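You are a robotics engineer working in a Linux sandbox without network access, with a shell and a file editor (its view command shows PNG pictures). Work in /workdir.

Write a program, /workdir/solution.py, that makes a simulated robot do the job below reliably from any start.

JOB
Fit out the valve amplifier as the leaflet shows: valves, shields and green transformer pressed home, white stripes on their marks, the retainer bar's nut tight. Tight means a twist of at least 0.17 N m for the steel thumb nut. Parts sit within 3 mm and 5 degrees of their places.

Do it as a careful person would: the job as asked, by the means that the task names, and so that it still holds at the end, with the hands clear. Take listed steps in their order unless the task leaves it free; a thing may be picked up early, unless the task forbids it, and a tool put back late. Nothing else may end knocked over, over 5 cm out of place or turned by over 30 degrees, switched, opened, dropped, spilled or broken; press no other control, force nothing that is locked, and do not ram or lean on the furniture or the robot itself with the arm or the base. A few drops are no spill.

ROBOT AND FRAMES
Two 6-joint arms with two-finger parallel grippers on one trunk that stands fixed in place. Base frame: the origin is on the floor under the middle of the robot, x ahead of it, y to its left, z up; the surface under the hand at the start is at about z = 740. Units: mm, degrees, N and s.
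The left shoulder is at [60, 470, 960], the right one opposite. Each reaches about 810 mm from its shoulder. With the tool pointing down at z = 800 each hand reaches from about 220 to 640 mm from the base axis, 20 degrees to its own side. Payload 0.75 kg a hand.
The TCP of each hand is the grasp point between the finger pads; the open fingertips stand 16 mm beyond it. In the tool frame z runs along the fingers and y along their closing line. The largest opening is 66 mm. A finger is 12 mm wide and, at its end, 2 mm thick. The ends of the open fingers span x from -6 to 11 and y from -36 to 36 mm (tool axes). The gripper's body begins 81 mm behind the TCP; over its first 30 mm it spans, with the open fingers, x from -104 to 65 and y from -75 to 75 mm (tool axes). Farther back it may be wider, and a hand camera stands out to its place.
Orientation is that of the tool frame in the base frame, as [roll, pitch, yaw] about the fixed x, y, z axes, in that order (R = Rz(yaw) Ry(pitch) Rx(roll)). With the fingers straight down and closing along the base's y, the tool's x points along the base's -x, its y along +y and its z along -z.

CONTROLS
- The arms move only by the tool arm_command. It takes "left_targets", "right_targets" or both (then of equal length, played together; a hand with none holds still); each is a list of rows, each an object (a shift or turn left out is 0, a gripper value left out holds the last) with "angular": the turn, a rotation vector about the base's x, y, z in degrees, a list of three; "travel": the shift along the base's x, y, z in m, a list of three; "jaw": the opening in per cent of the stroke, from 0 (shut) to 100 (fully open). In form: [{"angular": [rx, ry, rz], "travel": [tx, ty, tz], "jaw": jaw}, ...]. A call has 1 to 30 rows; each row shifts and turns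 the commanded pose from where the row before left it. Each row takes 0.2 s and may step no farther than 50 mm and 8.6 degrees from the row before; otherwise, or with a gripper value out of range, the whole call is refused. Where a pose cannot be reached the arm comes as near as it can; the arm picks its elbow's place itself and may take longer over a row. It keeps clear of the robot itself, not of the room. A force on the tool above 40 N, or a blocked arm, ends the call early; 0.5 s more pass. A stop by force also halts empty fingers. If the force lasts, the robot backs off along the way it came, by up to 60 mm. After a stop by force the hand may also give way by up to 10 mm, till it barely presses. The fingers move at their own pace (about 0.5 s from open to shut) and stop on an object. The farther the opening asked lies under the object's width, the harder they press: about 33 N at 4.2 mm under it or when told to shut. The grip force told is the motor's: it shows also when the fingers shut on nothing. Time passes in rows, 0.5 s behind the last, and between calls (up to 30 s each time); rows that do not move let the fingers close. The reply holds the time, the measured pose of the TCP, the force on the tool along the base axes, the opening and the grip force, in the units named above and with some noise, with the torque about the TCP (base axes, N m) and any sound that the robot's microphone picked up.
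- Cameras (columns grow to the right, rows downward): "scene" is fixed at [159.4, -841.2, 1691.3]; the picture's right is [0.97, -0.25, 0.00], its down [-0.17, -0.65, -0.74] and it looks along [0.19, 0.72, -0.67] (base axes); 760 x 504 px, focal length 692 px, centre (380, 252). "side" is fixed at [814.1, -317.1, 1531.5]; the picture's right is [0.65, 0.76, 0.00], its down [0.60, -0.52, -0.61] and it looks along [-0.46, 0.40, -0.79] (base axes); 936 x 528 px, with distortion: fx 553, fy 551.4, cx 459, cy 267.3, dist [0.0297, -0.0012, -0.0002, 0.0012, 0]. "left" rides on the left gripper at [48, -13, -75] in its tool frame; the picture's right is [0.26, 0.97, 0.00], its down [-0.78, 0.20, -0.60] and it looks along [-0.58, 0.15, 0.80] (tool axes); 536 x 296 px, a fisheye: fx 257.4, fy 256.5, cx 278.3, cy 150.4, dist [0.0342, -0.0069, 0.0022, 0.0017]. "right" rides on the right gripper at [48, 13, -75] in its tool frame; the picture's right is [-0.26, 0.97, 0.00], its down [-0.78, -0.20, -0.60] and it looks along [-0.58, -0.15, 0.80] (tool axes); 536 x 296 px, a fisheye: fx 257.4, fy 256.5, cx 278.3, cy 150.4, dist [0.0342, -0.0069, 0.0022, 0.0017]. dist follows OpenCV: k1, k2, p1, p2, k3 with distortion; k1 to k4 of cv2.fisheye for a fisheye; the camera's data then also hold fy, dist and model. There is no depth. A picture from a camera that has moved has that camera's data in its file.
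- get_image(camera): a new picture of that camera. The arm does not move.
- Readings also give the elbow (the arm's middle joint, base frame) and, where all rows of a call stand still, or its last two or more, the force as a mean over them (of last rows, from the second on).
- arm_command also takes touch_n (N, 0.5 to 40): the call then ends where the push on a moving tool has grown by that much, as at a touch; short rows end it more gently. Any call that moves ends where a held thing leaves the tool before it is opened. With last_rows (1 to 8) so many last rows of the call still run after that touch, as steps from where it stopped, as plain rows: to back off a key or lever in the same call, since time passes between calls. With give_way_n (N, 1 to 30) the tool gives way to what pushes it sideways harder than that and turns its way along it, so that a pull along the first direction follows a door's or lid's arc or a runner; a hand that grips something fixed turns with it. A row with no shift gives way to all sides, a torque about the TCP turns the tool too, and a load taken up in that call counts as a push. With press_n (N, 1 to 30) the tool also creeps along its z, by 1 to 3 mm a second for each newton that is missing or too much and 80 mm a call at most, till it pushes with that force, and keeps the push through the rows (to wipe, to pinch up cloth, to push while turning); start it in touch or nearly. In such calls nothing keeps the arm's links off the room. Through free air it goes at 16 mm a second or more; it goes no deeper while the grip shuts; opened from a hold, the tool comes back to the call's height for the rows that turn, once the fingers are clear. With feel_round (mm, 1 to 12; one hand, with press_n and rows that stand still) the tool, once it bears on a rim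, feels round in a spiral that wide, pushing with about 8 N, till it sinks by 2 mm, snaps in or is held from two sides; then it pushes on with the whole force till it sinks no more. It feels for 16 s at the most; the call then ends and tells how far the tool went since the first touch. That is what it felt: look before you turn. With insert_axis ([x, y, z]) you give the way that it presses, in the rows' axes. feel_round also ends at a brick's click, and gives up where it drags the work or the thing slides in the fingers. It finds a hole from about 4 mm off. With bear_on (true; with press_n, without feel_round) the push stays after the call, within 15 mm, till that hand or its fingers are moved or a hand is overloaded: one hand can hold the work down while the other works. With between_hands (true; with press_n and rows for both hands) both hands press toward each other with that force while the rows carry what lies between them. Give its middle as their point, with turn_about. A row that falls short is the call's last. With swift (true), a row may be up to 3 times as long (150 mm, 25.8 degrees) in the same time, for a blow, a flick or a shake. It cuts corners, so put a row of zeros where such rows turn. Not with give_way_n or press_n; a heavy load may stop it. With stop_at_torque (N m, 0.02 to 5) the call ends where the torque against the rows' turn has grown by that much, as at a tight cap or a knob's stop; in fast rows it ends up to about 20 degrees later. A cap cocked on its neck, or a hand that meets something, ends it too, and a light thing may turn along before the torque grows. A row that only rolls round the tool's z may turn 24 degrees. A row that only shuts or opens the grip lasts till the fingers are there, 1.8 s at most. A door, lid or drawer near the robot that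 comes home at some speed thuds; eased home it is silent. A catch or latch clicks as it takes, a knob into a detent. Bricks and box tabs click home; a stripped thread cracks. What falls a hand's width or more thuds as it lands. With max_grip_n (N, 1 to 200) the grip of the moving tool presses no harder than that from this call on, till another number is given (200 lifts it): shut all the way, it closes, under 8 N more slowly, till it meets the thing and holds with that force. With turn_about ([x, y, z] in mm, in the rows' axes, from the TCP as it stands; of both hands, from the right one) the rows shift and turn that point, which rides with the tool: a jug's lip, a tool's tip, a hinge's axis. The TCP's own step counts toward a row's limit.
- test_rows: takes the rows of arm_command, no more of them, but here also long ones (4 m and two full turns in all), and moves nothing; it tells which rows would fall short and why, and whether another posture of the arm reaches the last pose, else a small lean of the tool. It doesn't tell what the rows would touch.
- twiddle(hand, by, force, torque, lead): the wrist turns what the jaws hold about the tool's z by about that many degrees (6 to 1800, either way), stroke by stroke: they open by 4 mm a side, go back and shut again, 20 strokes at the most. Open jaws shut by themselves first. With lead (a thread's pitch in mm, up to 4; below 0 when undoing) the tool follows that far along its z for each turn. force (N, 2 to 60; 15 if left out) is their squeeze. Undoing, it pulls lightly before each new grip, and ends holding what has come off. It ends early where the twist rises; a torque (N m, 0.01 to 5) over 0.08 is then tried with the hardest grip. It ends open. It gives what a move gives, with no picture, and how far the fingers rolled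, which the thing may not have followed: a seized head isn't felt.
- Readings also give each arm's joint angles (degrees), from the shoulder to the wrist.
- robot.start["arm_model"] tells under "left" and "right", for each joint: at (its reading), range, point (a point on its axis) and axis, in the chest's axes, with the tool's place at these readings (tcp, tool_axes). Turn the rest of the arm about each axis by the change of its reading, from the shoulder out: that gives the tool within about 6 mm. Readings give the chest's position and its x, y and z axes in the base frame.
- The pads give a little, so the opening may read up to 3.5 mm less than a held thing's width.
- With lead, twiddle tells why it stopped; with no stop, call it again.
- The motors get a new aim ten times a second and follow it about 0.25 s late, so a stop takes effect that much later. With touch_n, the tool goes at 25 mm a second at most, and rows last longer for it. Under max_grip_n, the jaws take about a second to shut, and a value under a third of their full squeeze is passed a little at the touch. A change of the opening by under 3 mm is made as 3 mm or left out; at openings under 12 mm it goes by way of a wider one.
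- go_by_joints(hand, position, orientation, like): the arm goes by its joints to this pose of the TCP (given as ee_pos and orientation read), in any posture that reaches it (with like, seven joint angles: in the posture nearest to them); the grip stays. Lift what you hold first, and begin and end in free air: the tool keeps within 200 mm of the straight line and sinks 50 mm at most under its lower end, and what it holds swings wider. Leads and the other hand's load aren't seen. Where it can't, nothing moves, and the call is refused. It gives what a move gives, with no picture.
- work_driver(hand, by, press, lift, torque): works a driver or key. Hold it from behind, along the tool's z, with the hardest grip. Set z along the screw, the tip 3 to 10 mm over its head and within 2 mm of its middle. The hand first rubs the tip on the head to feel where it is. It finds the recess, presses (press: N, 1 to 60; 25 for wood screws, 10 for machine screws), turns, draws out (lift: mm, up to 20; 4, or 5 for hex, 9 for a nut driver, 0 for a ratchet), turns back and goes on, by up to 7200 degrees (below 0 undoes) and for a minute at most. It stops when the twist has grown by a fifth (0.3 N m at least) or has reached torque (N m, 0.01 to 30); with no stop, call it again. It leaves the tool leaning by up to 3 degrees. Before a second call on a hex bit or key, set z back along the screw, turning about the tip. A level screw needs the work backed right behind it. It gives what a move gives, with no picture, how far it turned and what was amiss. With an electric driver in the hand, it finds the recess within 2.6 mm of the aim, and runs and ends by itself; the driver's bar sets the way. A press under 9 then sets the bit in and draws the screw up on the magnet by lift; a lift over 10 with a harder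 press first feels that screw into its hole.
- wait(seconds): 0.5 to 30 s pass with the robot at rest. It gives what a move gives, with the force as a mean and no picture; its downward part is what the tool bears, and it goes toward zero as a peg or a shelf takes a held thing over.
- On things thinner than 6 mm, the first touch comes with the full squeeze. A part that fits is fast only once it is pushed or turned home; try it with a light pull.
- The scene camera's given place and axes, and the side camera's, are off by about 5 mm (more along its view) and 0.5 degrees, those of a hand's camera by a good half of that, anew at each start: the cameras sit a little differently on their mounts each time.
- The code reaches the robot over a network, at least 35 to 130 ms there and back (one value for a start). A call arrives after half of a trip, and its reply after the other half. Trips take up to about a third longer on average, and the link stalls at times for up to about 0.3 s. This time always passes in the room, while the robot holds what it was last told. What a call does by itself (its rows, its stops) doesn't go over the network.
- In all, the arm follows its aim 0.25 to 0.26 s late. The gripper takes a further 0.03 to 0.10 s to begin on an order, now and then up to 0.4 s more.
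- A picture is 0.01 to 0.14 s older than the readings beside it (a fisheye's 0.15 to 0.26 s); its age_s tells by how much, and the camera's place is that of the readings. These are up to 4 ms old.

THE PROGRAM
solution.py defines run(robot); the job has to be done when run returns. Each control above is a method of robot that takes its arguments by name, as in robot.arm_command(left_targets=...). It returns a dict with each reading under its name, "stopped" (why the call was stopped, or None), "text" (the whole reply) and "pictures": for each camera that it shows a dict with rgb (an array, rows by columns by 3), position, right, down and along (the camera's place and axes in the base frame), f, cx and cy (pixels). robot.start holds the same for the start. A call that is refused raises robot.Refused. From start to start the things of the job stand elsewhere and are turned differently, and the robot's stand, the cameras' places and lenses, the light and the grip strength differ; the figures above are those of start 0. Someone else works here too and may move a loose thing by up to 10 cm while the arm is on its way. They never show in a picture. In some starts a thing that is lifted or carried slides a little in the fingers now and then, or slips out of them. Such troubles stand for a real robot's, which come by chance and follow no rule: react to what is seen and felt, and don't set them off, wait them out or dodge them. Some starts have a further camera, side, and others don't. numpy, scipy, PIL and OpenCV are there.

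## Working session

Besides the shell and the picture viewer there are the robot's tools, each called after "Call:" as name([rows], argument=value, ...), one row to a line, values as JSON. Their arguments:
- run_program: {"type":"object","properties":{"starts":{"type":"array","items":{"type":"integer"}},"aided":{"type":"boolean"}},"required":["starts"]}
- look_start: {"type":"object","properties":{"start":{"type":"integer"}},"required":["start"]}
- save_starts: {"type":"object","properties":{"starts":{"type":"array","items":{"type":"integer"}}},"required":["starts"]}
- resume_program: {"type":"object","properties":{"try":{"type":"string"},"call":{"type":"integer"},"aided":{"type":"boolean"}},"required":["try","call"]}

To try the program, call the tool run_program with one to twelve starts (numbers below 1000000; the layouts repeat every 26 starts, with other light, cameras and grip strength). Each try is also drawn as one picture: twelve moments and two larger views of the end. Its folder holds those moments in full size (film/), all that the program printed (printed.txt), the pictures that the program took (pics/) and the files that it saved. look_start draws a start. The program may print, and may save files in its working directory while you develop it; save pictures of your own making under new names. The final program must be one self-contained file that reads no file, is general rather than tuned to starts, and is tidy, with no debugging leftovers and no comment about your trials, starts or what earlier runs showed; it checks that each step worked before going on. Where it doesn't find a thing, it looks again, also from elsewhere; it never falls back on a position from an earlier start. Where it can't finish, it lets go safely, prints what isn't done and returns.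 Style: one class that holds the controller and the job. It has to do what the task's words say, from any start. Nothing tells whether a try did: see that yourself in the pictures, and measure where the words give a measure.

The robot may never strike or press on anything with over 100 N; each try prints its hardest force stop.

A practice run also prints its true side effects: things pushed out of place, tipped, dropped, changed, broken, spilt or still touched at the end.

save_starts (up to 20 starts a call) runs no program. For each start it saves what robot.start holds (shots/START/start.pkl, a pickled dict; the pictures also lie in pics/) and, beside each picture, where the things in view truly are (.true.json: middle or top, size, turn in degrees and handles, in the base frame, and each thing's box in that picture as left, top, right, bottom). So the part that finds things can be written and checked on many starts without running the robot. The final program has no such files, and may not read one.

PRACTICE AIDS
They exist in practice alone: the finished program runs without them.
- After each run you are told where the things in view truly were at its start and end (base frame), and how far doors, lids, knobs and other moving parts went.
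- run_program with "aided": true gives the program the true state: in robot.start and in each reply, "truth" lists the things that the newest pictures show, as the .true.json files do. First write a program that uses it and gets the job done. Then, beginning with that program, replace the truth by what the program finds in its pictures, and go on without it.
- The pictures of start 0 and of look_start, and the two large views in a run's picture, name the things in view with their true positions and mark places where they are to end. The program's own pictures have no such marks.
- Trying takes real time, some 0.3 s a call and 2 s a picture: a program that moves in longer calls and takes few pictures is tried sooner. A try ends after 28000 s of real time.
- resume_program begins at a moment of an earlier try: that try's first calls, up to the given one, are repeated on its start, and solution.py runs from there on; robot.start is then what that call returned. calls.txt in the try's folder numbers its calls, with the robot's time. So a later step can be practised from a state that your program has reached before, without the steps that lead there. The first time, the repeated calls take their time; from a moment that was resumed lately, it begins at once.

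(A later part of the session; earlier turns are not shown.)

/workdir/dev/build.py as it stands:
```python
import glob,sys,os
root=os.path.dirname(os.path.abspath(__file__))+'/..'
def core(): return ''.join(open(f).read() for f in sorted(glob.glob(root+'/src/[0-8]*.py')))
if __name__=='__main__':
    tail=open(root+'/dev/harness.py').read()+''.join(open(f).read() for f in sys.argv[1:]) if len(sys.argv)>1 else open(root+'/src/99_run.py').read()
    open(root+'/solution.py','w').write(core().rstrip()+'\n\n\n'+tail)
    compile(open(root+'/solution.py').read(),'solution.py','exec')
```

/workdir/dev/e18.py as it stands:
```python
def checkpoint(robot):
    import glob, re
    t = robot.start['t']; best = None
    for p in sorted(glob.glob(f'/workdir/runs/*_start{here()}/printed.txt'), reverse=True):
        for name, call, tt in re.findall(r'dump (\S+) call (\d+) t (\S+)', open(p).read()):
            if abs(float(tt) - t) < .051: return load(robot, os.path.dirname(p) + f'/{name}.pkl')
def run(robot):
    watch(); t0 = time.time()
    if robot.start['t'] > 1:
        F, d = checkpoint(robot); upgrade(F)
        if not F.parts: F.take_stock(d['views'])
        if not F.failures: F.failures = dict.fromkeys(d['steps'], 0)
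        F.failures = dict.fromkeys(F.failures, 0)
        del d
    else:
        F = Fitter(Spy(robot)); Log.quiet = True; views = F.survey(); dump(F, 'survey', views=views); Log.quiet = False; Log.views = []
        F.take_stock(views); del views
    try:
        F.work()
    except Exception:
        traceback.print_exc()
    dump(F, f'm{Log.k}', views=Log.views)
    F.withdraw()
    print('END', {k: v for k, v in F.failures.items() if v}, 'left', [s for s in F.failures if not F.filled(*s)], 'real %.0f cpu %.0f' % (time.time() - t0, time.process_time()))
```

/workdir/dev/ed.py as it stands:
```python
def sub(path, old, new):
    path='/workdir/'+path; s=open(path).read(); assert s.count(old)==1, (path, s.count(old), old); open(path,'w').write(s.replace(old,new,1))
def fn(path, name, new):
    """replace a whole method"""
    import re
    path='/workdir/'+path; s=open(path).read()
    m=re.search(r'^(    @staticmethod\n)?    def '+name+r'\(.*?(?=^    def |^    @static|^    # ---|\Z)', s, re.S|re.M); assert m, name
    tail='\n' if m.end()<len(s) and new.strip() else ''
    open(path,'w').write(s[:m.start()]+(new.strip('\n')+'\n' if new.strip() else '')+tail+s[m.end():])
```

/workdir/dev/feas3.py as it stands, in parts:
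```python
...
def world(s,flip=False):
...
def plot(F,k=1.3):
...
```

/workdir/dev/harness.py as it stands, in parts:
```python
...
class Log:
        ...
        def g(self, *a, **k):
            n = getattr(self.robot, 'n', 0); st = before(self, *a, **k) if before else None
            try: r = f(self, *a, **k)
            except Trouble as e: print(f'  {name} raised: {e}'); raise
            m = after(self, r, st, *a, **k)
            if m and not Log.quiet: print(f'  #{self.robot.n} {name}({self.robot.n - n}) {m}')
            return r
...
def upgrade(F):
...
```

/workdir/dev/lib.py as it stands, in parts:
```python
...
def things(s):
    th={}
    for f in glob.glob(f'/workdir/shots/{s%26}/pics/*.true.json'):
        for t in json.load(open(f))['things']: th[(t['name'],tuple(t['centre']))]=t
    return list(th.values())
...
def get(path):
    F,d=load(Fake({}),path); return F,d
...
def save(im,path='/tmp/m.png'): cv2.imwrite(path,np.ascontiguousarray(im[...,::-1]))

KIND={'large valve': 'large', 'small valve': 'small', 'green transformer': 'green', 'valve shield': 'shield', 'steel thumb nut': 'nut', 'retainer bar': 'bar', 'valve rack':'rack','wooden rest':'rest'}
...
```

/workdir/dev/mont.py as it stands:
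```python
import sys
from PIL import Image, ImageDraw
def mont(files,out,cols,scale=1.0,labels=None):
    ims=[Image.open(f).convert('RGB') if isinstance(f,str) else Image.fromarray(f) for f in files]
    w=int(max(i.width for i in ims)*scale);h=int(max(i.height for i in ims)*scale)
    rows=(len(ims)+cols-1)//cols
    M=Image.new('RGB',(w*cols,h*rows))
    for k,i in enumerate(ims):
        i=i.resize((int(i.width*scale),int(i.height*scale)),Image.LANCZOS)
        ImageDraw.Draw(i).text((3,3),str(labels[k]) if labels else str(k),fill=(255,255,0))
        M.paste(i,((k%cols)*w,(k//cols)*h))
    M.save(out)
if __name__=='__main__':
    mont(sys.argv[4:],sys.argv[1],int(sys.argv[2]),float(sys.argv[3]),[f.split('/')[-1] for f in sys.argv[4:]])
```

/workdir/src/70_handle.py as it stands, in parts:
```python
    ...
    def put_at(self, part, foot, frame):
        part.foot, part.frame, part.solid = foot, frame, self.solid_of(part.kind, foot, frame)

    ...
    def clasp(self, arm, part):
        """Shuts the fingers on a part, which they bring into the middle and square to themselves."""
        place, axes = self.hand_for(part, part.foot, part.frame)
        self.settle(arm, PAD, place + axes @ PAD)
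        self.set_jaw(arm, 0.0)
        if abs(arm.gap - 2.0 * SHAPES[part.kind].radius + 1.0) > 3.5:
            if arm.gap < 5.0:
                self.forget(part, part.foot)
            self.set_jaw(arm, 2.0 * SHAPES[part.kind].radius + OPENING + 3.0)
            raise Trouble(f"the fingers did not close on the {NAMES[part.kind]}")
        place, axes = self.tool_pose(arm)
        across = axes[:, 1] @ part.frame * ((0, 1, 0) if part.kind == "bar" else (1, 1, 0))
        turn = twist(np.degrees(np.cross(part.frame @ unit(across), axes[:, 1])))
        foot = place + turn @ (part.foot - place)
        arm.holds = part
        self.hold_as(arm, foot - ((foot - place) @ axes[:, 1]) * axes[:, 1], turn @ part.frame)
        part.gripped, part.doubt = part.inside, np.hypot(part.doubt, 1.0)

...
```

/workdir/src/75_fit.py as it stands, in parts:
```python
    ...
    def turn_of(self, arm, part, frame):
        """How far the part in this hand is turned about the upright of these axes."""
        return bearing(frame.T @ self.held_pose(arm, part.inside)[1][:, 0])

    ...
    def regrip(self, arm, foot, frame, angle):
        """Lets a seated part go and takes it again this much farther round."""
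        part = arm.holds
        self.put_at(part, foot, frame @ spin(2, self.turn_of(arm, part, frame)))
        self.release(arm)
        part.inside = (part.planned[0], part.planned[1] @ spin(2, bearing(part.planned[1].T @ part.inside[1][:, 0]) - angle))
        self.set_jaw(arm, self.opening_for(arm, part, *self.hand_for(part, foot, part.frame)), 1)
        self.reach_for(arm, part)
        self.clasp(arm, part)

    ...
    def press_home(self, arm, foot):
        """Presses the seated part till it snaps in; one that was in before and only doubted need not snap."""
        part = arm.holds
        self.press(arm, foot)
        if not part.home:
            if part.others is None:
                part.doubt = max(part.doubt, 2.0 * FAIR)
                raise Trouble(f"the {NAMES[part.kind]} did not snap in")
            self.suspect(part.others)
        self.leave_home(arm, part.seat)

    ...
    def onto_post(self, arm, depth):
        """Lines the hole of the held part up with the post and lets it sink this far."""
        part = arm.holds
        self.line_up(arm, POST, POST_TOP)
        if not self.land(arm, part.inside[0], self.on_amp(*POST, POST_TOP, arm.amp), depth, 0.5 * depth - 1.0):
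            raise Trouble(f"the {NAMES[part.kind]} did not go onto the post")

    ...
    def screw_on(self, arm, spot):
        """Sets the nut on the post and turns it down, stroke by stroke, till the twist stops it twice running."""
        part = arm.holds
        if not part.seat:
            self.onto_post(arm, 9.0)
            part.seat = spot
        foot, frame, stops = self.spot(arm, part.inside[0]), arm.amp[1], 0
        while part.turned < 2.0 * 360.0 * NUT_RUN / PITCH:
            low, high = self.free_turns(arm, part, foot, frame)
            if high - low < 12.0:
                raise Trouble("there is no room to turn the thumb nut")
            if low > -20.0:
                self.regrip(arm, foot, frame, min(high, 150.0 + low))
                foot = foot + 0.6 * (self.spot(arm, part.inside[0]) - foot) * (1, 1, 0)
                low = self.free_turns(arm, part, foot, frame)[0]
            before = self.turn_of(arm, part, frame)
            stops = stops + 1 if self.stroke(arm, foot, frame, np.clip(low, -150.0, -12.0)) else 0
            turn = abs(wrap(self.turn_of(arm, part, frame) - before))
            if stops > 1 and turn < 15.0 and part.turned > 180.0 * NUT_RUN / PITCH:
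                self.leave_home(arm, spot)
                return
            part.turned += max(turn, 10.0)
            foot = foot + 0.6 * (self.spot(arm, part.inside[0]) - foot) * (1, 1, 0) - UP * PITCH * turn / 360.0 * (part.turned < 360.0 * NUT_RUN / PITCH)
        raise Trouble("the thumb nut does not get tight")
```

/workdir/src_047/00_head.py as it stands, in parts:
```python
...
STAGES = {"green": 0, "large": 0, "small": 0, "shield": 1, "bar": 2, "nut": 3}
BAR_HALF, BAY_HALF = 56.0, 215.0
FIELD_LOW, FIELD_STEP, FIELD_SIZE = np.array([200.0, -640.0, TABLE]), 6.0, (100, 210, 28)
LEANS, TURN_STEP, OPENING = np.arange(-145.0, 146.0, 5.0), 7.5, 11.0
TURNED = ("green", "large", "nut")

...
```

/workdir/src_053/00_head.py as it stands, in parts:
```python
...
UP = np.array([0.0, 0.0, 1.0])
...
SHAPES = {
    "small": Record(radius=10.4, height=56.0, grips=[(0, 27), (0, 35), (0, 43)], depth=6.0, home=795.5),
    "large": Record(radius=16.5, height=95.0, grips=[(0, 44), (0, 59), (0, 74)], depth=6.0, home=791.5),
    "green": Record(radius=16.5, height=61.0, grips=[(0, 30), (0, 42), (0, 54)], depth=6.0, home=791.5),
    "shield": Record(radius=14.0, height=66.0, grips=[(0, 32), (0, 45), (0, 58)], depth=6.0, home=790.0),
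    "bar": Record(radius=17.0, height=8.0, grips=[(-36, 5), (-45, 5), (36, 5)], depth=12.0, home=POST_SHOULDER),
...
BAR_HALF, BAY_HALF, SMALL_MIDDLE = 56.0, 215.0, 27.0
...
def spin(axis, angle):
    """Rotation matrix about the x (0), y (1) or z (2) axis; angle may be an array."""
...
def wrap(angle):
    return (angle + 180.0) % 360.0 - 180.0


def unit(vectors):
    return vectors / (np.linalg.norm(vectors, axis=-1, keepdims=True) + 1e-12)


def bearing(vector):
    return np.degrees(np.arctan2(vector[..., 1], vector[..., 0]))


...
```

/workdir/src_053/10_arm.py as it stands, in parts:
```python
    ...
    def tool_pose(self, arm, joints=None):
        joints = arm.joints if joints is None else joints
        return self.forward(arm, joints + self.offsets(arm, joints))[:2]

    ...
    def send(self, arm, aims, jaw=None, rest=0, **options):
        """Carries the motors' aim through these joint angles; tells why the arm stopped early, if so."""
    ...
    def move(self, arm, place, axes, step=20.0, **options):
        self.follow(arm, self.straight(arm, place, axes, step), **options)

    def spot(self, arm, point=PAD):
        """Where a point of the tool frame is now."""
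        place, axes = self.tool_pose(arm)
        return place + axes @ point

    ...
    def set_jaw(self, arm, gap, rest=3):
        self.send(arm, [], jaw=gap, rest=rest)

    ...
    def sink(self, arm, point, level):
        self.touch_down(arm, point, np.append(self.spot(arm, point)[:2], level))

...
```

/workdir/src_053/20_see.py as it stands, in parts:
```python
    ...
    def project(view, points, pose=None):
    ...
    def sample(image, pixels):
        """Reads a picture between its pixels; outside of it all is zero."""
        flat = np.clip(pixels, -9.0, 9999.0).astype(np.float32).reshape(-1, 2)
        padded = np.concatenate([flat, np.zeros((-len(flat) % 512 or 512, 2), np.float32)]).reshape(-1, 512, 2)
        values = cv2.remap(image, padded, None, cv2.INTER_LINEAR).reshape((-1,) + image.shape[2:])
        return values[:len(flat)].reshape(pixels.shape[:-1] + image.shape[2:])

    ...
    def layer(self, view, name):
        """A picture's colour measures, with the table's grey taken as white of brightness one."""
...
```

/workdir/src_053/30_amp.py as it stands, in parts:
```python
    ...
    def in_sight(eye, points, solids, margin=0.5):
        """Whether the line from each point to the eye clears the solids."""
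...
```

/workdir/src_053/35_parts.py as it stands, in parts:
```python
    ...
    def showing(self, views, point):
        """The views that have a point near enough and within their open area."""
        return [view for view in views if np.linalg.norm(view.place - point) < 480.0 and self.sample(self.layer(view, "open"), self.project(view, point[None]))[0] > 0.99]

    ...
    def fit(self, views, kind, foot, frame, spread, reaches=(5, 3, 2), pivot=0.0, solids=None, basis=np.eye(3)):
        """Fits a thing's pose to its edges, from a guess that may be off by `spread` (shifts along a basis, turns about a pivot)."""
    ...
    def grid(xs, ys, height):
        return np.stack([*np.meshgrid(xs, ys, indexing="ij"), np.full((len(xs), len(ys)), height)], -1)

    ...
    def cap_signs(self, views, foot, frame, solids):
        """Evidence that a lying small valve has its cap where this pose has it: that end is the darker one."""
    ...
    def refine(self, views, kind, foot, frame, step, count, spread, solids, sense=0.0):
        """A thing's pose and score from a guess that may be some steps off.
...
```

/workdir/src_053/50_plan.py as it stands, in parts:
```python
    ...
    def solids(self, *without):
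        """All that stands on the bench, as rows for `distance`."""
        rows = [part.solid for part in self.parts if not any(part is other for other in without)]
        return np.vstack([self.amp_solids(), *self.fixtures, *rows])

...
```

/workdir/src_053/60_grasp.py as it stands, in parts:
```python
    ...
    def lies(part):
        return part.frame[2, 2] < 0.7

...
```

```bash
cd /workdir; cp -r src src_054; cat dev/ed.py; cat dev/t46.py; cat dev/lib.py; grep -n "SMALL_MIDDLE\|cap_signs" -r src dev/harness.py dev/e18.py
```

```text
def sub(path, old, new):
    path='/workdir/'+path; s=open(path).read(); assert s.count(old)==1, (path, s.count(old), old); open(path,'w').write(s.replace(old,new,1))
def fn(path, name, new):
    """replace a whole method"""
    import re
    path='/workdir/'+path; s=open(path).read()
    m=re.search(r'^(    @staticmethod\n)?    def '+name+r'\(.*?(?=^    def |^    @static|^    # ---|\Z)', s, re.S|re.M); assert m, name
    tail='\n' if m.end()<len(s) and new.strip() else ''
    open(path,'w').write(s[:m.start()]+(new.strip('\n')+'\n' if new.strip() else '')+tail+s[m.end():])
from lib import *
for p in sorted(glob.glob('/workdir/runs/0[45]*_start*/m0.pkl'),key=lambda p:sno(p)%26):
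    try: F,d=get(p)
    except Exception as e: continue
    th=things(sno(p)); xs=[t['centre'][0] for t in th if t['name'] in KIND]
    print(p.split('/')[3],sno(p)%26,'front',F.front,'back %.0f'%F.back,'nearest found %.0f'%min(q.foot[0] for q in F.parts),'true',min(xs))
for s in range(26):
    th=things(s); print(s,min(t['centre'][0] for t in th if t['name'] in KIND),end='; ')
import sys,os,pickle,time,json,glob
sys.path.insert(0,os.path.dirname(os.path.abspath(__file__)))
import build
open('/tmp/core_%d.py'%os.getpid(),'w').write(build.core())
exec(compile(build.core(),'/tmp/core_%d.py'%os.getpid(),'exec'))
from mont import mont
np.set_printoptions(precision=2, suppress=True, linewidth=170)
class Fake:
    Refused=Exception
    def __init__(s,start): s.start=start
def things(s):
    th={}
    for f in glob.glob(f'/workdir/shots/{s%26}/pics/*.true.json'):
        for t in json.load(open(f))['things']: th[(t['name'],tuple(t['centre']))]=t
    return list(th.values())
def draw(view,pts,col=(0,255,255),im=None,k=3):
    if im is None: im=cv2.resize(np.clip(view.rgb,0,255).astype(np.uint8),None,fx=k,fy=k,interpolation=cv2.INTER_CUBIC)
    for p in np.reshape(pts,(-1,2)):
        if np.all(np.abs(p)<5000): cv2.circle(im,tuple(np.rint((p+.5)*k-.5).astype(int).tolist()),1,col,-1)
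    return im
exec(open(os.path.dirname(os.path.abspath(__file__))+'/harness.py').read())
def get(path):
    F,d=load(Fake({}),path); return F,d
def slab(views,O,U,W,ur,vr,res,grid=10,gamma=.65):
    uu,vv=np.meshgrid(np.arange(*ur,res),np.arange(vr[1],vr[0],-res)); P=np.array(O,float)+uu[...,None]*U+vv[...,None]*W; ims=[]
    for v in views:
        uv=Fitter.project(v,P).astype(np.float32); ims.append(cv2.remap(v.rgb,uv[...,0],uv[...,1],cv2.INTER_CUBIC))
    im=(255*np.clip(np.median(ims,0)/255,0,1)**gamma).astype(np.uint8).copy()
    if not grid: return im
    for g in range(int(np.ceil(ur[0]/grid))*grid,int(ur[1]),grid):
        x=int(round((g-ur[0])/res)); cv2.putText(im,str(g),(x-8,12),0,.3,(0,255,255))
        for g2 in range(int(np.ceil(vr[0]/grid))*grid,int(vr[1]),grid): cv2.circle(im,(x,int(round((vr[1]-g2)/res))),1,(0,255,255),-1)
    for g in range(int(np.ceil(vr[0]/grid))*grid,int(vr[1]),grid): cv2.putText(im,str(g),(1,int(round((vr[1]-g)/res))+3),0,.3,(0,255,255))
    return im
def sideview(v,P,w,zr,res,z0=740,**k):
    d=np.r_[P[:2],0]-v.place; U=unit(np.array([d[1],-d[0],0])); return slab([v],[P[0],P[1],z0],U,UP,(-w,w),zr,res,**k)
def save(im,path='/tmp/m.png'): cv2.imwrite(path,np.ascontiguousarray(im[...,::-1]))

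KIND={'large valve': 'large', 'small valve': 'small', 'green transformer': 'green', 'valve shield': 'shield', 'steel thumb nut': 'nut', 'retainer bar': 'bar', 'valve rack':'rack','wooden rest':'rest'}
SURV=sorted(glob.glob('/workdir/runs/03[12]_start*/survey.pkl'),key=lambda p:int(p.split('start')[1].split('/')[0]))
def sno(p): return int(p.split('start')[1].split('/')[0])
def truth_in(F,s):
    th=things(s); a=[t for t in th if t['name']=='valve amplifier'][0]; dy=wrap(bearing(F.amp[1][:,0])-a['yaw']); R=spin(2,dy*.5); out=[]
    for t in th:
        if t['name'] in KIND:
            c=F.on_amp(0,1,0)*(1,1,0)+R@(np.array(t['centre'],float)-[*a['centre'][:2],0]); out.append(Record(kind=KIND[t['name']],c=c,t=t))
    return out
def overlay(v,kind,foot,frame,k=4,pad=14,gamma=.7,pose=None):
    place=v.place
    E=Fitter.outline(kind,(place-foot)@frame); uv=np.vstack([Fitter.project(v,foot+p[x]@frame.T) for p,_,_,x in E])
    im=cv2.resize((255*np.clip(v.rgb/235,0,1)**gamma).astype(np.uint8),None,fx=k,fy=k,interpolation=cv2.INTER_CUBIC); draw(v,uv,(255,0,255),im,k)
    a=np.clip(uv.min(0)-pad,0,None).astype(int)*k; b=np.clip(uv.max(0)+pad,20,None).astype(int)*k
    return im[min(a[1],im.shape[0]-8):b[1],min(a[0],im.shape[1]-8):b[0]]
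def crops(F,V,c,n=5,half=55,size=260):
    c=np.array(c,float); L=[]
    for v in V:
        uv=F.project(v,c[None]); 
        if F.sample(F.layer(v,'open'),uv)[0]>.99: L.append((np.linalg.norm(c-v.place),v))
    out=[]
    for d,v in sorted(L,key=lambda e:e[0])[:n]:
        e=unit(c-v.place); U=unit(np.cross(e,[1,0,0.01])); W=np.cross(U,e)
        out.append(slab([Record(**{**v.__dict__,'rgb':v.rgb.astype(np.float32)})],c,U,W,(-half,half),(-half,half),2*half/size,grid=0,gamma=.75))
    return out
src/35_parts.py:134:    def cap_signs(self, views, foot, frame, solids):
src/35_parts.py:137:        middle, total = foot + SMALL_MIDDLE * frame[:, 2], 0.0
src/35_parts.py:154:            guesses.append((foot + (2.0 * SMALL_MIDDLE if kind == "small" else SHAPES[kind].height + 5.0) * frame[:, 2], spin(2, 180.0) @ frame, -sense))
src/35_parts.py:157:            fit.sense = sense + (self.cap_signs(views, fit.foot, fit.frame, solids) if lying and kind == "small" else 0.0)
src/00_head.py:62:BAR_HALF, BAY_HALF, SMALL_MIDDLE = 56.0, 215.0, 27.0
```

```bash
cd /workdir/dev; export PYTHONPATH=$PYTHONPATH:.; cat > /tmp/p1.py <<'EOF'
from ed import *
sub('src/00_head.py','BAR_HALF, BAY_HALF, SMALL_MIDDLE = 56.0, 215.0, 27.0','''BAR_HALF, BAY_HALF = 56.0, 215.0
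# A part that lies: the middle of its body, and where its two ends differ, along it from there and across.
MIDDLES = {"small": 27.0, "large": 50.0, "green": 36.0}
ENDS = {"small": (np.linspace(17.5, 22.0, 4), np.linspace(-5.0, 5.0, 5)), "green": (np.linspace(28.0, 34.0, 5), np.linspace(-10.0, 10.0, 15))}''')
fn('src/35_parts.py','cap_signs','''
    def end_signs(self, views, kind, foot, frame, solids):
        """Evidence that a lying part has its ends where this pose has them: a small valve's cap is darker, the transformer's pins are mottled."""
        patch = self.grid(*ENDS[kind], 0.0).reshape(-1, 3) @ spin(2, bearing(frame[:, 2])).T
        middle, total = foot + MIDDLES[kind] * frame[:, 2], 0.0
        for view in views:
            shades = []
            for points in (middle + patch, middle - patch):
                pixels = self.project(view, points)
                seen = (self.sample(self.layer(view, "open"), pixels) > 0.99) & self.in_sight(view.place, points, solids)
                if seen.mean() > 0.6:
                    light = self.sample(self.layer(view, "light"), pixels[seen])
                    shades.append(np.log(np.median(light) + 0.1 if kind == "small" else np.std(light) + 0.04))
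            trust = (1.0 - (unit(middle - view.place) @ frame[:, 2]) ** 2) ** 3 * min(200.0 / np.linalg.norm(middle - view.place), 1.5)
            total += trust * np.clip(shades[1] - shades[0], -0.4, 0.4) if len(shades) == 2 else 0.0
        return total
''')
sub('src/35_parts.py','(2.0 * SMALL_MIDDLE if kind == "small" else SHAPES[kind].height + 5.0) * frame[:, 2]','2.0 * MIDDLES[kind] * frame[:, 2]')
sub('src/35_parts.py','(self.cap_signs(views, fit.foot, fit.frame, solids) if lying and kind == "small" else 0.0)','(self.end_signs(views, kind, fit.foot, fit.frame, solids) if lying and kind in ENDS else 0.0)')
sub('src/70_handle.py','''        self.set_jaw(arm, 0.0)
        if abs(arm.gap''','''        if self.lies(part):
            self.send(arm, [], jaw=0.0, rest=8, max_grip_n=4.0)
            self.send(arm, [], jaw=0.0, rest=4, max_grip_n=200.0)
        else:
            self.set_jaw(arm, 0.0)
        if abs(arm.gap''')
sub('src/70_handle.py','''"""Shuts the fingers on a part, which they bring into the middle and square to themselves."""''','''"""Shuts the fingers on a part, which they bring into the middle and square to themselves; softly on one that lies and may swing round."""''')
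sub('src/75_fit.py','''            self.put_at(part, foot, frame @ spin(2, self.turn_of(arm, part, frame)))
            part.others, part.doubt, self.pops''','''            if not part.home:
                self.move(arm, self.tool_pose(arm)[0] + 6.0 * UP, self.tool_pose(arm)[1], 6.0, rest=2)
                self.sink(arm, part.inside[0], foot[2] + 2.0)
            self.put_at(part, foot, frame @ spin(2, self.turn_of(arm, part, frame)))
            part.others, part.doubt, self.pops''')
sub('src/75_fit.py','''            self.onto_post(arm, 9.0)
            part.seat = spot
        foot, frame, stops = self.spot(arm, part.inside[0]), arm.amp[1], 0''','''            self.onto_post(arm, 9.0)
            part.seat, part.turned = spot, 1.0
        foot, frame, stops, spent = self.spot(arm, part.inside[0]), arm.amp[1], 0, False''')
sub('src/75_fit.py','''            if low > -20.0:
                self.regrip(arm, foot, frame, min(high''','''            if spent or low > -20.0:
                self.regrip(arm, foot, frame, min(high''')
sub('src/75_fit.py','''            turn = abs(wrap(self.turn_of(arm, part, frame) - before))
''','''            turn, spent = abs(wrap(self.turn_of(arm, part, frame) - before)), not stops
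''')
EOF
python3 /tmp/p1.py; grep -n "green\|====" ../runs/054_start103/printed.txt | grep -n "====\|raised\|confirm\|look_again" | cut -c1-260 | head -30; ls ../runs/054_start103/*.pkl
```

```text
2:13:  #71 next_move(0) ==== large (0.0, 41.0): large at [688.,-214.,740.] right merit 5.0 lean 60 head 69 h 44 aside None t 116
3:37:  #124 next_move(0) ==== large (74.0, 41.0): large at [643.,-44.,740.] right merit 4.6 lean 55 head 62 h 74 aside [329.,30.,740.] t 194
4:49:  #150 next_move(0) ==== large (74.0, 41.0): large at [328.,34.,740.] right merit 10.2 lean 30 head 51 h 44 aside None t 236
5:72:  #193 next_move(0) ==== small (26.0, -41.0): small at [386.,-81.,741.] right merit 10.3 lean 20 head 35 h 43 aside None t 299
7:94:  #237 next_move(0) ==== green (80.0, -41.0): green at [438.,-226.,752.] right merit 10.5 lean 15 head 82 h 42 aside None t 359
9:102:  inspect raised: the green transformer slipped out of the fingers
11:113:  #326 look_again(72) bar[366.,-175.,750.]0.95 shield[387.,-12.,740.]1.16 shield[348.,105.,742.]1.13 shield[375.,160.,741.]1.08 small[319.,-109.,740.]0.93 small[326.,-186.,738.]0.76 nut[381.,39.,741.]1.10 green[425.,-63.,758.]1.25
12:114:  #326 next_move(0) ==== green (80.0, -41.0): small at [319.,-109.,740.] right merit 11.1 lean 15 head -13 h 27 aside [329.,50.,740.] t 468
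13:123:  #351 next_move(0) ==== green (80.0, -41.0): green at [425.,-63.,758.] left merit 3.2 lean -40 head -5 h 54 aside [329.,-90.,740.] t 512
14:125:  advance raised: a green transformer lies the other way round
16:128:  #357 next_move(0) ==== small (-26.0, -41.0): small at [331.,53.,738.] left merit 10.3 lean 15 head 48 h 35 aside None t 531
17:146:  #396 next_move(0) ==== small (-78.0, -41.0): small at [326.,-186.,738.] left merit 8.0 lean 45 head -62 h 43 aside None t 585
18:163:  #432 next_move(0) ==== green (80.0, -41.0): shield at [387.,-12.,740.] right merit 10.4 lean 15 head 66 h 58 aside [329.,50.,740.] t 633
19:171:  #456 next_move(0) ==== green (80.0, -41.0): green at [355.,-59.,757.] right merit 6.2 lean 90 head -2 h 30 aside [329.,21.,756.] t 678
20:180:  #477 next_move(0) ==== green (80.0, -41.0): green at [330.,22.,757.] right merit 5.5 lean 60 head -90 h 42 aside None t 713
21:196:  advance raised: the green transformer did not snap in
24:202:  #519 next_move(0) ==== green (80.0, -41.0): green at [467.,-66.,786.] right merit 10.4 lean 20 head 55 h 54 aside None t 772
25:211:  advance raised: the green transformer did not snap in
28:217:  #553 next_move(0) ==== green (80.0, -41.0): green at [464.,-66.,777.] right merit 7.9 lean 20 head 26 h 54 aside None t 825
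29:226:  advance raised: the stripe of the green transformer has to be looked at again
31:239:  regrip raised: the fingers did not close on the green transformer
32:240:  advance raised: the fingers did not close on the green transformer
../runs/054_start103/m0.pkl
../runs/054_start103/m1.pkl
../runs/054_start103/m10.pkl
../runs/054_start103/m11.pkl
../runs/054_start103/m12.pkl
../runs/054_start103/m13.pkl
../runs/054_start103/m14.pkl
../runs/054_start103/m15.pkl
../runs/054_start103/m2.pkl
../runs/054_start103/m3.pkl
../runs/054_start103/m4.pkl
../runs/054_start103/m5.pkl
../runs/054_start103/m6.pkl
../runs/054_start103/m7.pkl
../runs/054_start103/m8.pkl
../runs/054_start103/m9.pkl
../runs/054_start103/survey.pkl
```

```bash
cd /workdir/dev; export PYTHONPATH=$PYTHONPATH:.; grep -l "green transformer slipped" ../runs/*/printed.txt; cat > t47.py <<'EOF'
from lib import *
for path in sys.argv[1:]:
    F,d=get('/workdir/runs/'+path+'.pkl'); upgrade(F)
    V=d['views']; g=[p for p in F.parts if p.kind=='green'][0]
    print(path,len(V),g.foot,g.frame[:,2],g.sense)
    if not F.lies(g): continue
    near=F.showing(V,g.foot+36*g.frame[:,2]); so=F.solids(g)
    for foot,frame in ((g.foot,g.frame),(g.foot+72*g.frame[:,2],spin(2,180.)@g.frame)):
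        r=F.refine(near,'green',foot,frame,2.,4,(3,3,2,2,2,5),so); print(len(near),r.foot,r.frame[:,2],r.score,r.sense, [round(float(F.end_signs([v],'green',r.foot,r.frame,so)),2) for v in near])
EOF
python3 t47.py 054_start103/m6 054_start103/m7 054_start103/m8; sed -n 113,127p ../runs/054_start103/printed.txt | cut -c1-200
```

```text
../runs/052_start47/printed.txt
../runs/054_start103/printed.txt
054_start103/m6 36 [424.61 -62.53 757.91] [-1.    0.08 -0.02] 0.003799837243894988
17 [424.55 -62.66 758.26] [-1.    0.08 -0.03] 1.2443382311319278 0.8490698089205266 [0.0, -0.0, -0.15, -0.16, 0.0, 0.25, 0.25, 0.0, 0.26, -0.09, -0.07, -0.14, 0.23, 0.27, 0.26, -0.02, -0.07]
17 [424.56 -62.73 758.24] [-1.    0.09 -0.03] 1.2455764386433699 0.8452025252488233 [0.0, -0.0, -0.15, -0.16, 0.0, 0.25, 0.25, 0.0, 0.26, -0.09, -0.07, -0.14, 0.23, 0.27, 0.26, -0.02, -0.07]
054_start103/m7 1 [355.1  -58.66 756.51] [ 1.   -0.03 -0.03] 0.0298626800761026
1 [354.29 -59.18 757.18] [ 1.   -0.02 -0.03] 1.3371852161591047 0.060787023013087804 [0.0]
1 [427.88 -60.93 755.72] [-1.    0.08 -0.03] 1.2286234538166905 0.019343455981501556 [-0.01]
054_start103/m8 5 [355.1  -58.66 756.51] [ 1.   -0.03 -0.03] 0.0298626800761026
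  #326 look_again(72) bar[366.,-175.,750.]0.95 shield[387.,-12.,740.]1.16 shield[348.,105.,742.]1.13 shield[375.,160.,741.]1.08 small[319.,-109.,740.]0.93 small[326.,-186.,738.]0.76 nut[381.,39.,741.]
  #326 next_move(0) ==== green (80.0, -41.0): small at [319.,-109.,740.] right merit 11.1 lean 15 head -13 h 27 aside [329.,50.,740.] t 468
  #329 confirm(0) v32 score 1.00 moved [-1.3,-2.2,-0.] z 740.0 tilt [0.2,-0.2]
  #335 confirm(0) v33 score 0.90 moved [0.3,-0.6,-0.6] z 739.4 tilt [0.1,0.]
  #337 settle(2) MISS [-0.4,-1.5,-1.8]
  #340 inspect(1) v34 share 0.71/0.71 change [0.,-0.2,0.8,-1.2,0.1] gap 19.4
  #342 inspect(1) v35 share 0.64/0.68 change [0.1,0.6,-0.2,-1.,-0.] gap 19.4
  #348 touch_down(5) [2.5,2.7,9.5]
  #351 advance(97) state vaam:822/-95 lava:840/-95 lava:840/-96 smva:824
dump m6 call 351 t 512.4
  #351 next_move(0) ==== green (80.0, -41.0): green at [425.,-63.,758.] left merit 3.2 lean -40 head -5 h 54 aside [329.,-90.,740.] t 512
  #356 confirm(0) v0 score 1.30 moved [-69.5,3.9,-1.4] z 756.5 tilt [57.2,-1.9]
  advance raised: a green transformer lies the other way round
green transformer: a green transformer lies the other way round
dump m7 call 357 t 531.0Traceback (most recent call last):
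  File "/workdir/dev/t47.py", line 9, in <module>
    r=F.refine(near,'green',foot,frame,2.,4,(3,3,2,2,2,5),so); print(len(near),r.foot,r.frame[:,2],r.score,r.sense, [round(float(F.end_signs([v],'green',r.foot,r.frame,so)),2) for v in near])
  File "/tmp/core_15554.py", line 1046, in refine
    fit = self.fit(views, kind, *self.home_in(views, kind, *guess, step, count, solids), spread, (3, 2), TELLTALES[kind][0], solids)
  File "/tmp/core_15554.py", line 988, in fit
    swells = np.vstack(swells)
    return _nx.concatenate(arrs, 0, dtype=dtype, casting=casting)
           ~~~~~~~~~~~~~~~^^^^^^^^^^^^^^^^^^^^^^^^^^^^^^^^^^^^^^^
ValueError: need at least one array to concatenate
```

```bash
cd /workdir/dev; export PYTHONPATH=$PYTHONPATH:.; cat feas3.py; python3 - <<'EOF'
from lib import *
for s in (3,6):
    print(s)
    for t in things(s):
        if t['name'] in KIND or 'ampl' in t['name'] or abs(t['centre'][1])<330: print('  ',t['name'],t['centre'],t['yaw'],t['tilt'],t['size'])
EOF
ls ../runs | grep -E "start(3|29|55|81|6|32|58|84)$"; sed -n 1,60p ../src/30_amp.py
```

```text
from lib import *
DIRS={(1,555):65,(4,323):106,(6,611):-10,(6,406):2,(6,394):-51,(14,389):-23,(15,382):38,(17,530):-83,(18,338):150}
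def world(s,flip=False):
    F,d=get('/workdir/runs/031_start0/survey.pkl'); F.parts=[]; upgrade(F); F.sightings=[]; F.field[:]=99
    for a in F.arms.values(): a.error[:]=0
    th=things(s); a=[t for t in th if t['name']=='valve amplifier'][0]
    F.amp=(np.array([*a['centre'][:2],DECK])-spin(2,a['yaw'])@(0,1,0),spin(2,a['yaw'])); F.fixtures=[]
    for t in th:
        k=KIND.get(t['name']); c=np.array(t['centre'],float); z=t['size']
        if k in SHAPES:
            fr=spin(2,t['yaw']-90*(k in STRIPES)) if t['tilt']<45 else spin(2,DIRS[s,int(c[0])]+180*flip)@spin(1,90)
            p=F.new_part(k,c-fr[:,2]*SHAPES[k].height/2,fr,1.); p.doubt=2. if k in STRIPES else GUESS; F.parts.append(p)
        elif k=='rest': F.fixtures.append(np.array([*c[:2],t['yaw'],z[0]/2,z[1]/2,0,TABLE+13]))
        elif t['name']!='valve amplifier': F.fixtures.append(np.array([*c[:2],t['yaw'],z[0]/2,z[1]/2,0,t['foot_top_z'][1]]))
    if not any(t['name']=='valve rack' for t in th) or not any(t['name']=='wooden rest' for t in th):
        sv=[p for p in SURV if sno(p)==s]
        if sv:
            G,d=get(sv[0]); G.parts=[]; G.fixtures=[]; G.find_bench(d['views']); G.find_fixtures(d['views']); dy=wrap(bearing(G.amp[1][:,0])-a['yaw'])
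            if not any(t['name']=='valve rack' for t in th):
                for r in G.fixtures: r[:2]+=(F.amp[0]-G.amp[0])[:2]; F.fixtures.append(r)
        b=F.loose('bar')[0]; F.fixtures.append(np.array([*b.foot[:2], bearing(b.frame[:, 0]), 20.0, 24.0, 0.0, TABLE + 13.0]))
    P=np.array([p.foot for p in F.parts]); F.middle=(P[:,1].min()+P[:,1].max())/2; F.back=P[:,0].max()+45; F.front=237 if P[:,0].min()<300 else 290; F.near=max(F.front+35,P[:,0].min()+10)
    return F
def plot(F,k=1.3):
    im=np.full((int(520*k),int(600*k),3),255,np.uint8)
    px=lambda p:(int((F.middle+300-p[1])*k),int((720-p[0])*k))
    for r in F.solids():
        R=spin(2,r[2])[:2,:2]; pts=np.array([px(r[:2]+R@(np.array([sx*r[3],sy*r[4]])+r[5]*compass(np.array(a))[:2])) for sx,sy,a0 in ((1,1,0),(-1,1,90),(-1,-1,180),(1,-1,270)) for a in np.arange(a0,a0+91.,30)])
        cv2.polylines(im,[pts],True,(0,0,0))
    for p in F.parts:
        cv2.putText(im,p.kind[:2],px(p.foot),0,.45,(200,0,0)); cv2.line(im,px(p.foot),px(p.foot+p.frame[:,2]*56),(0,0,255))
    cv2.line(im,px((F.front,-900)),px((F.front,900)),(0,160,0))
    return im
def simulate(F):
    out=[]; worst=99
    for k,q in F.steps():
        if not F.loose(k): out.append(k+' none'); continue
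        for _ in range(8):
            m=F.next_move(k,q); p=m.part
            if m.merit<-50: out.append('STUCK '+p.kind); worst=-99; F.put_at(p,*F.home_pose(k,q)); p.home=p.seat=q; break
            ax=p.frame.T@m.axes; lean=np.degrees(np.arctan2(np.cross(ax[:, 1], UP) @ ax[:, 2], -ax[2, 2]))
            out.append('%s%s%s%s %.0f/%.0f'%('>' if m.aside else '',p.kind[:2],'_'*int(p.frame[2,2]<.7),m.arm.side[0].upper()+'_'*bool(m.aside and m.aside[1][2,2]<.7),m.merit,lean)); worst=min(worst,m.merit)
            dest=m.aside or F.home_pose(k,q)
            if p.kind in STRIPES:
                m.arm.holds=p; p.inside=((p.foot-m.place)@m.axes,m.axes.T@p.frame); fr,mm=F.best_turn(m.arm,*dest,bool(m.aside)); m.arm.holds=None
                out[-1]+='(%.0f h%.0f)'%(bearing(dest[1].T@fr[:,0]),(m.place+m.axes@PAD-p.foot)[2]); dest=(dest[0],fr) if m.aside else dest
            F.put_at(p,*dest); p.moves+=1
            if not m.aside: p.home=p.seat=q; break
    return worst,out
if __name__=='__main__':
  for s in map(int,sys.argv[1:]):
    t0=time.process_time(); F=world(s%100,s>=100); worst,out=simulate(F)
    print(s,'%.0fs yaw%.0f WORST %.1f'%(time.process_time()-t0,bearing(F.amp[1][:,0]),worst),' | '.join(out),flush=True)
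3
   valve amplifier [502.0, 114.0, 822.0] -89.0 0 [224.0, 150.0, 165.0]
   retainer bar [335.0, -82.0, 756.0] -85.0 0 [112.0, 34.0, 8.0]
   large valve [310.0, 113.0, 787.0] -59.0 0 [33.0, 33.0, 95.0]
   large valve [341.0, -179.0, 787.0] 89.0 0 [33.0, 33.0, 95.0]
   small valve [651.0, -103.0, 768.0] 14.0 0 [21.0, 21.0, 56.0]
   small valve [640.0, 157.0, 782.0] 90.0 0 [21.0, 21.0, 56.0]
   small valve [678.0, -163.0, 768.0] 33.0 0 [21.0, 21.0, 56.0]
   green transformer [656.0, -10.0, 770.0] -88.0 0 [33.0, 33.0, 61.0]
   valve shield [348.0, 191.0, 773.0] 162.0 0 [28.0, 28.0, 66.0]
   valve shield [363.0, 247.0, 773.0] 140.0 0 [28.0, 28.0, 66.0]
   valve shield [370.0, 15.0, 773.0] 42.0 0 [28.0, 28.0, 66.0]
   steel thumb nut [635.0, 158.0, 747.0] 36.0 0 [24.0, 24.0, 14.0]
   wooden rest [335.0, -82.0, 746.0] 5.0 0 [48.0, 39.0, 12.0]
   valve rack [518.0, -81.0, 751.0] -90.0 0 [110.0, 210.0, 22.0]
   short cream block [380.0, 313.0, 752.0] -90.0 0 [38.0, 38.0, 25.0]
   orange block [460.0, 313.0, 765.0] -94.0 0 [38.0, 38.0, 50.0]
6
   valve amplifier [526.0, 155.0, 822.0] -85.0 0 [224.0, 150.0, 165.0]
   retainer bar [341.0, -123.0, 756.0] -88.0 0 [112.0, 34.0, 8.0]
   large valve [647.0, 65.0, 787.0] 175.0 0 [33.0, 33.0, 95.0]
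   large valve [313.0, 41.0, 787.0] -3.0 0 [33.0, 33.0, 95.0]
   small valve [611.0, -5.0, 750.0] 80.0 90 [21.0, 21.0, 56.0]
   small valve [406.0, -135.0, 750.0] 92.0 90 [21.0, 21.0, 56.0]
   small valve [394.0, -23.0, 751.0] 39.0 90 [21.0, 21.0, 56.0]
   green transformer [449.0, -80.0, 781.0] -73.0 0 [33.0, 33.0, 61.0]
   valve shield [368.0, 260.0, 773.0] 15.0 0 [28.0, 28.0, 66.0]
   valve shield [349.0, 184.0, 773.0] 149.0 0 [28.0, 28.0, 66.0]
   valve shield [403.0, 75.0, 773.0] 41.0 0 [28.0, 28.0, 66.0]
   steel thumb nut [362.0, 26.0, 747.0] 74.0 0 [24.0, 24.0, 14.0]
   wooden rest [341.0, -123.0, 746.0] 2.0 0 [48.0, 39.0, 12.0]
   valve rack [528.0, -61.0, 751.0] -98.0 0 [110.0, 210.0, 22.0]
   short cream block [380.0, 313.0, 752.0] -90.0 0 [38.0, 38.0, 25.0]
   orange block [460.0, 313.0, 765.0] -94.0 0 [38.0, 38.0, 50.0]
007_start6
031_start3
032_start6
044_start3
047_start29
052_start32
    # ---------------------------------------------------------------- the amplifier and the calibration

    def on_amp(self, x, y, z, amp=None):
        place, axes = amp or self.amp
        return place + axes @ (x, y, z - DECK)

    def amp_solids(self, amp=None):
        """Rows of x, y, yaw, half length, half width, corner radius and top."""
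        yaw = bearing((amp or self.amp)[1][:, 0])
        shapes = [((0, 1), *DECK_HALF, 0, DECK), (MAINS, *MAINS_HALF, 0, MAINS_TOP), (POST, 0, 0, 5.0, POST_SHOULDER), (POST, 0, 0, 3.0, POST_TOP)]
        shapes += [(spot, 0, 0, RINGS[kind][1], RIM) for kind, spots in SOCKETS.items() for spot in spots]
        return np.array([[*self.on_amp(*spot, DECK, amp)[:2], yaw, *rest] for spot, *rest in shapes])

    @staticmethod
    def distance(points, solids):
        """From each point to the nearest of the solids, which all stand on the bench."""
        xs, ys, zs = np.moveaxis(points, -1, 0).astype(np.float32, order="C")
        nearest = np.full(xs.shape, 99.0, np.float32)
        for x, y, yaw, half_x, half_y, radius, top in np.array(solids).tolist():
            dx, dy, above = xs - x, ys - y, zs - top
            if half_x or half_y:
                cos, sin = compass(yaw)[:2].tolist()
                dx, dy = np.abs(dx * cos + dy * sin) - half_x, np.abs(dy * cos - dx * sin) - half_y
                aside = np.sqrt(np.maximum(dx, 0) ** 2 + np.maximum(dy, 0) ** 2) + np.minimum(np.maximum(dx, dy), 0) - radius
            else:
                aside = np.sqrt(dx * dx + dy * dy) - radius
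            outside = np.sqrt(np.maximum(aside, 0) ** 2 + np.maximum(above, 0) ** 2)
            nearest = np.minimum(nearest, outside + np.minimum(np.maximum(aside, above), 0))
        return nearest

    @staticmethod
    def in_sight(eye, points, solids, margin=0.5):
        """Whether the line from each point to the eye clears the solids."""
        way = unit(eye - points)
        start, clear = points + 7.0 * way, np.ones(len(points), bool)
        for x, y, yaw, half_x, half_y, radius, top in solids:
            length = (top + margin - start[:, 2]) / np.maximum(way[:, 2], 0.05)
            origin, ahead = (start - (x, y, 0.0)) @ spin(2, yaw)[:, :2], way @ spin(2, yaw)[:, :2] + 1e-9
            if half_x or half_y:
                half = (np.array([half_x, half_y]) + radius + margin) * np.sign(ahead)
                enter, leave = (-half - origin) / ahead, (half - origin) / ahead
                clear &= np.maximum(np.maximum(*enter.T), 0.0) > np.minimum(np.minimum(*leave.T), length)
            else:
                nearest = np.clip(-np.sum(origin * ahead, axis=1) / np.sum(ahead * ahead, axis=1), 0.0, length)
                clear &= (length < 0.0) | (np.hypot(*(origin + nearest[:, None] * ahead).T) > radius + margin)
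        return clear

    @staticmethod
    def segment(start, end, count, across):
        start, end = np.array(start, float), np.array(end, float)
        points = start + np.linspace(0.12, 0.88, count)[:, None] * (end - start)
        return points, np.tile(unit(end - start), (count, 1)), np.tile(np.array(across, float), (count, 1))

    @staticmethod
    def circle(centre, radius, count, outward=1.0):
        angles = np.arange(count) * 360.0 / count
        return np.array(centre, float) + radius * compass(angles), compass(angles + 90.0), outward * compass(angles)

    def amp_outline(self, eye):
        """Edges of the bare amplifier about the middle of its deck: points, along, outward, layer, least fall."""
```

```bash
cd /workdir/dev; export PYTHONPATH=$PYTHONPATH:.; cat > t48.py <<'EOF'
from feas3 import *
ims=[plot(world(s),1.4) for s in (3,6)]
save(np.hstack(ims))
EOF
python3 t48.py; time python3 feas3.py 3 6; grep "====\|raised\|STOPPED\|END\|take_stock" ../runs/052_start32/printed.txt ../runs/047_start29/printed.txt | cut -c1-260
```

```text
3 66s yaw-89 WORST -11.2 >grR 3/55(128 h54) | laR 7/45(-105 h44) | grR 10/25(0 h42) | >smR 10/40 | >smR 9/40 | smL 9/45 | smL 10/0 | smL -2/25 | laL 11/20(-7 h59) | shL 9/15 | shL 9/15 | shL 9/15 | baL 6/30 | >nuL -11/20 | nuL 5/25
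6 187s yaw-85 WORST -21.1 >laL -3/40(-105 h59) | laL 7/35(0 h74) | grL 10/35(23 h54) | >sm_R 4/70 | smL 10/25 | >sm_R 3/60 | smL 10/30 | >sm_R_ -21/120 | >sm_R_ 5/95 | >sm_R 6/65 | smL 10/30 | laL 11/20(0 h59) | shL 9/15 | shL 9/15 | shL 9/15 | baL 6/30 | nuL 5/25
../runs/052_start32/printed.txt:  #67 take_stock(0) bar[341.,-127.,750.]1.04 green[448.,-85.,751.]1.16 large[313.,39.,740.]1.10 large[647.,59.,740.]0.84 shield[404.,72.,739.]1.21 shield[351.,181.,739.]1.11 shield[370.,257.,739.]1.07 small[379.,-140.,750.]0.81 
../runs/052_start32/printed.txt:  #75 next_move(0) ==== large (74.0, 41.0): large at [647.,59.,740.] left merit -2.8 lean 45 head -27 h 44 aside [328.,115.,740.] t 136
../runs/052_start32/printed.txt:  advance raised: the fingers met something over a large valve
../runs/052_start32/printed.txt:  #86 next_move(0) ==== large (74.0, 41.0): large at [647.,59.,740.] left merit -4.3 lean 45 head -27 h 44 aside [328.,115.,740.] t 170
../runs/052_start32/printed.txt:  advance raised: the fingers met something over a large valve
../runs/052_start32/printed.txt:   STOPPED 97 stopped in row 6 (left hand): the force on the tool passed its limit at 40 N (the readings
../runs/052_start32/printed.txt:  #102 next_move(0) ==== green (80.0, -41.0): green at [447.,-84.,752.] left merit 9.8 lean 35 head -38 h 54 aside None t 208
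../runs/052_start32/printed.txt:  #142 next_move(0) ==== small (26.0, -41.0): small at [379.,-140.,750.] right merit 4.0 lean 70 head 1 h 37 aside [388.,-85.,740.] t 262
../runs/052_start32/printed.txt:  #169 next_move(0) ==== small (26.0, -41.0): large at [648.,59.,740.] left merit -4.6 lean -40 head -207 h 74 aside [398.,135.,740.] t 333
../runs/052_start32/printed.txt:  advance raised: the fingers met something over a large valve
../runs/052_start32/printed.txt:  #184 next_move(0) ==== small (26.0, -41.0): small at [389.,-83.,740.] left merit 9.7 lean 25 head -33 h 35 aside None t 392
../runs/052_start32/printed.txt:  #221 next_move(0) ==== large (0.0, 41.0): large at [648.,59.,740.] left merit -4.8 lean 45 head -57 h 44 aside [408.,-145.,740.] t 472
../runs/052_start32/printed.txt:  advance raised: the fingers met something over a large valve
../runs/052_start32/printed.txt:  #233 next_move(0) ==== large (0.0, 41.0): large at [647.,59.,740.] left merit -5.8 lean 45 head -27 h 44 aside [408.,-145.,740.] t 502
../runs/052_start32/printed.txt:  advance raised: the fingers met something over a large valve
../runs/052_start32/printed.txt:  #247 next_move(0) ==== large (0.0, 41.0): large at [311.,39.,741.] left merit 10.5 lean 25 head 12 h 59 aside None t 536
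../runs/052_start32/printed.txt:  #285 next_move(0) ==== small (-26.0, -41.0): small at [377.,-6.,751.] right merit 2.5 lean 65 head -52 h 29 aside [328.,85.,740.] t 605
../runs/052_start32/printed.txt:  #316 next_move(0) ==== small (-26.0, -41.0): small at [330.,86.,741.] left merit 10.5 lean 15 head -108 h 43 aside None t 668
../runs/052_start32/printed.txt:  #351 next_move(0) ==== small (-78.0, -41.0): small at [583.,-8.,752.] right merit -18.8 lean 120 head -11 h 25 aside [408.,-117.,750.] t 731
../runs/052_start32/printed.txt:  advance raised: neither hand can take the small valve to its place
../runs/052_start32/printed.txt:END {('large', (74.0, 41.0)): 3, ('small', (26.0, -41.0)): 1, ('large', (0.0, 41.0)): 2, ('small', (-78.0, -41.0)): 1} left [('large', (74.0, 41.0)), ('small', (-78.0, -41.0)), ('shield', (26.0, -41.0)), ('shield', (-26.0, -41.0
../runs/047_start29/printed.txt:  #67 take_stock(0) bar[337.,-80.,750.]1.11 green[657.,-5.,740.]1.32 large[344.,-177.,739.]1.12 large[310.,115.,740.]1.03 shield[371.,17.,739.]1.25 shield[347.,193.,739.]1.22 shield[361.,249.,740.]1.16 small[682.,-158.,741.]1.28
../runs/047_start29/printed.txt:  #67 next_move(0) ==== large (74.0, 41.0): green at [657.,-5.,740.] right merit -0.9 lean 60 head 32 h 54 aside [388.,153.,740.] t 79
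../runs/047_start29/printed.txt:  #91 next_move(0) ==== large (74.0, 41.0): large at [344.,-177.,739.] right merit 7.8 lean 45 head -242 h 44 aside None t 138
../runs/047_start29/printed.txt:  #173 next_move(0) ==== green (80.0, -41.0): green at [390.,154.,739.] left merit 9.4 lean 10 head -7 h 54 aside None t 251
../runs/047_start29/printed.txt:  #229 next_move(0) ==== small (26.0, -41.0): small at [682.,-158.,741.] right merit 10.0 lean 40 head 38 h 27 aside [328.,23.,740.] t 325
../runs/047_start29/printed.txt:  #257 next_move(0) ==== small (26.0, -41.0): small at [653.,-98.,741.] right merit 9.5 lean 40 head 32 h 43 aside [388.,-107.,740.] t 375
../runs/047_start29/printed.txt:  #282 next_move(0) ==== small (26.0, -41.0): small at [389.,-106.,741.] left merit 9.5 lean 40 head -22 h 43 aside None t 414
../runs/047_start29/printed.txt:  #323 next_move(0) ==== small (-26.0, -41.0): small at [329.,24.,739.] left merit 10.0 lean 15 head -37 h 27 aside None t 475
../runs/047_start29/printed.txt:  #359 next_move(0) ==== small (-78.0, -41.0): small at [639.,162.,755.] left merit -0.8 lean 25 head -60 h 43 aside None t 528
../runs/047_start29/printed.txt:  #398 next_move(0) ==== large (0.0, 41.0): large at [310.,115.,740.] left merit 10.4 lean 20 head -29 h 59 aside None t 586
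../runs/047_start29/printed.txt:  #466 next_move(0) ==== shield (26.0, -41.0): shield at [371.,17.,739.] left merit 8.9 lean 15 head -39 h 45 aside None t 674
../runs/047_start29/printed.txt:  #502 next_move(0) ==== shield (-26.0, -41.0): shield at [361.,249.,740.] left merit 9.4 lean 15 head -98 h 32 aside None t 720
../runs/047_start29/printed.txt:  #546 next_move(0) ==== shield (-78.0, -41.0): shield at [347.,193.,739.] left merit 9.4 lean 15 head 21 h 32 aside None t 777
../runs/047_start29/printed.txt:  #582 next_move(0) ==== bar (37.0, 41.0): bar at [337.,-80.,750.] left merit 6.1 lean 30 head -84 h 10 aside None t 826
../runs/047_start29/printed.txt:  #616 next_move(0) ==== nut (37.0, 41.0): nut at [639.,162.,740.] left merit -10.0 lean 20 head -53 h 17 aside [328.,3.,740.] t 870
../runs/047_start29/printed.txt:  advance raised: the fingers met something over a thumb nut
../runs/047_start29/printed.txt:  #625 next_move(0) ==== nut (37.0, 41.0): nut at [635.,163.,740.] left merit -12.6 lean 20 head -53 h 17 aside [328.,3.,740.] t 885
../runs/047_start29/printed.txt:  advance raised: neither hand can take the thumb nut to its place
../runs/047_start29/printed.txt:  #626 next_move(0) ==== nut (37.0, 41.0): nut at [635.,163.,740.] left merit -12.6 lean 20 head -53 h 17 aside [328.,3.,740.] t 889
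../runs/047_start29/printed.txt:  advance raised: neither hand can take the thumb nut to its place
../runs/047_start29/printed.txt:  #627 next_move(0) ==== nut (37.0, 41.0): nut at [635.,163.,740.] left merit -12.6 lean 20 head -53 h 17 aside [328.,3.,740.] t 892
../runs/047_start29/printed.txt:  advance raised: neither hand can take the thumb nut to its place
../runs/047_start29/printed.txt:  #627 next_move(0) ==== nut (37.0, 41.0): nut at [635.,163.,740.] left merit -12.6 lean 20 head -53 h 17 aside [328.,3.,740.] t 892
../runs/047_start29/printed.txt:  advance raised: neither hand can take the thumb nut to its place
../runs/047_start29/printed.txt:  #627 next_move(0) ==== nut (37.0, 41.0): nut at [635.,163.,740.] left merit -12.6 lean 20 head -53 h 17 aside [328.,3.,740.] t 892
../runs/047_start29/printed.txt:  advance raised: neither hand can take the thumb nut to its place
../runs/047_start29/printed.txt:  #627 next_move(0) ==== nut (37.0, 41.0): nut at [635.,163.,740.] left merit -12.6 lean 20 head -53 h 17 aside [328.,3.,740.] t 892
../runs/047_start29/printed.txt:  advance raised: neither hand can take the thumb nut to its place
../runs/047_start29/printed.txt:END {('nut', (37.0, 41.0)): 7} left [('nut', (37.0, 41.0))] real 1204 cpu 101
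real	4m21.137s
user	4m0.198s
sys	0m12.973s
```

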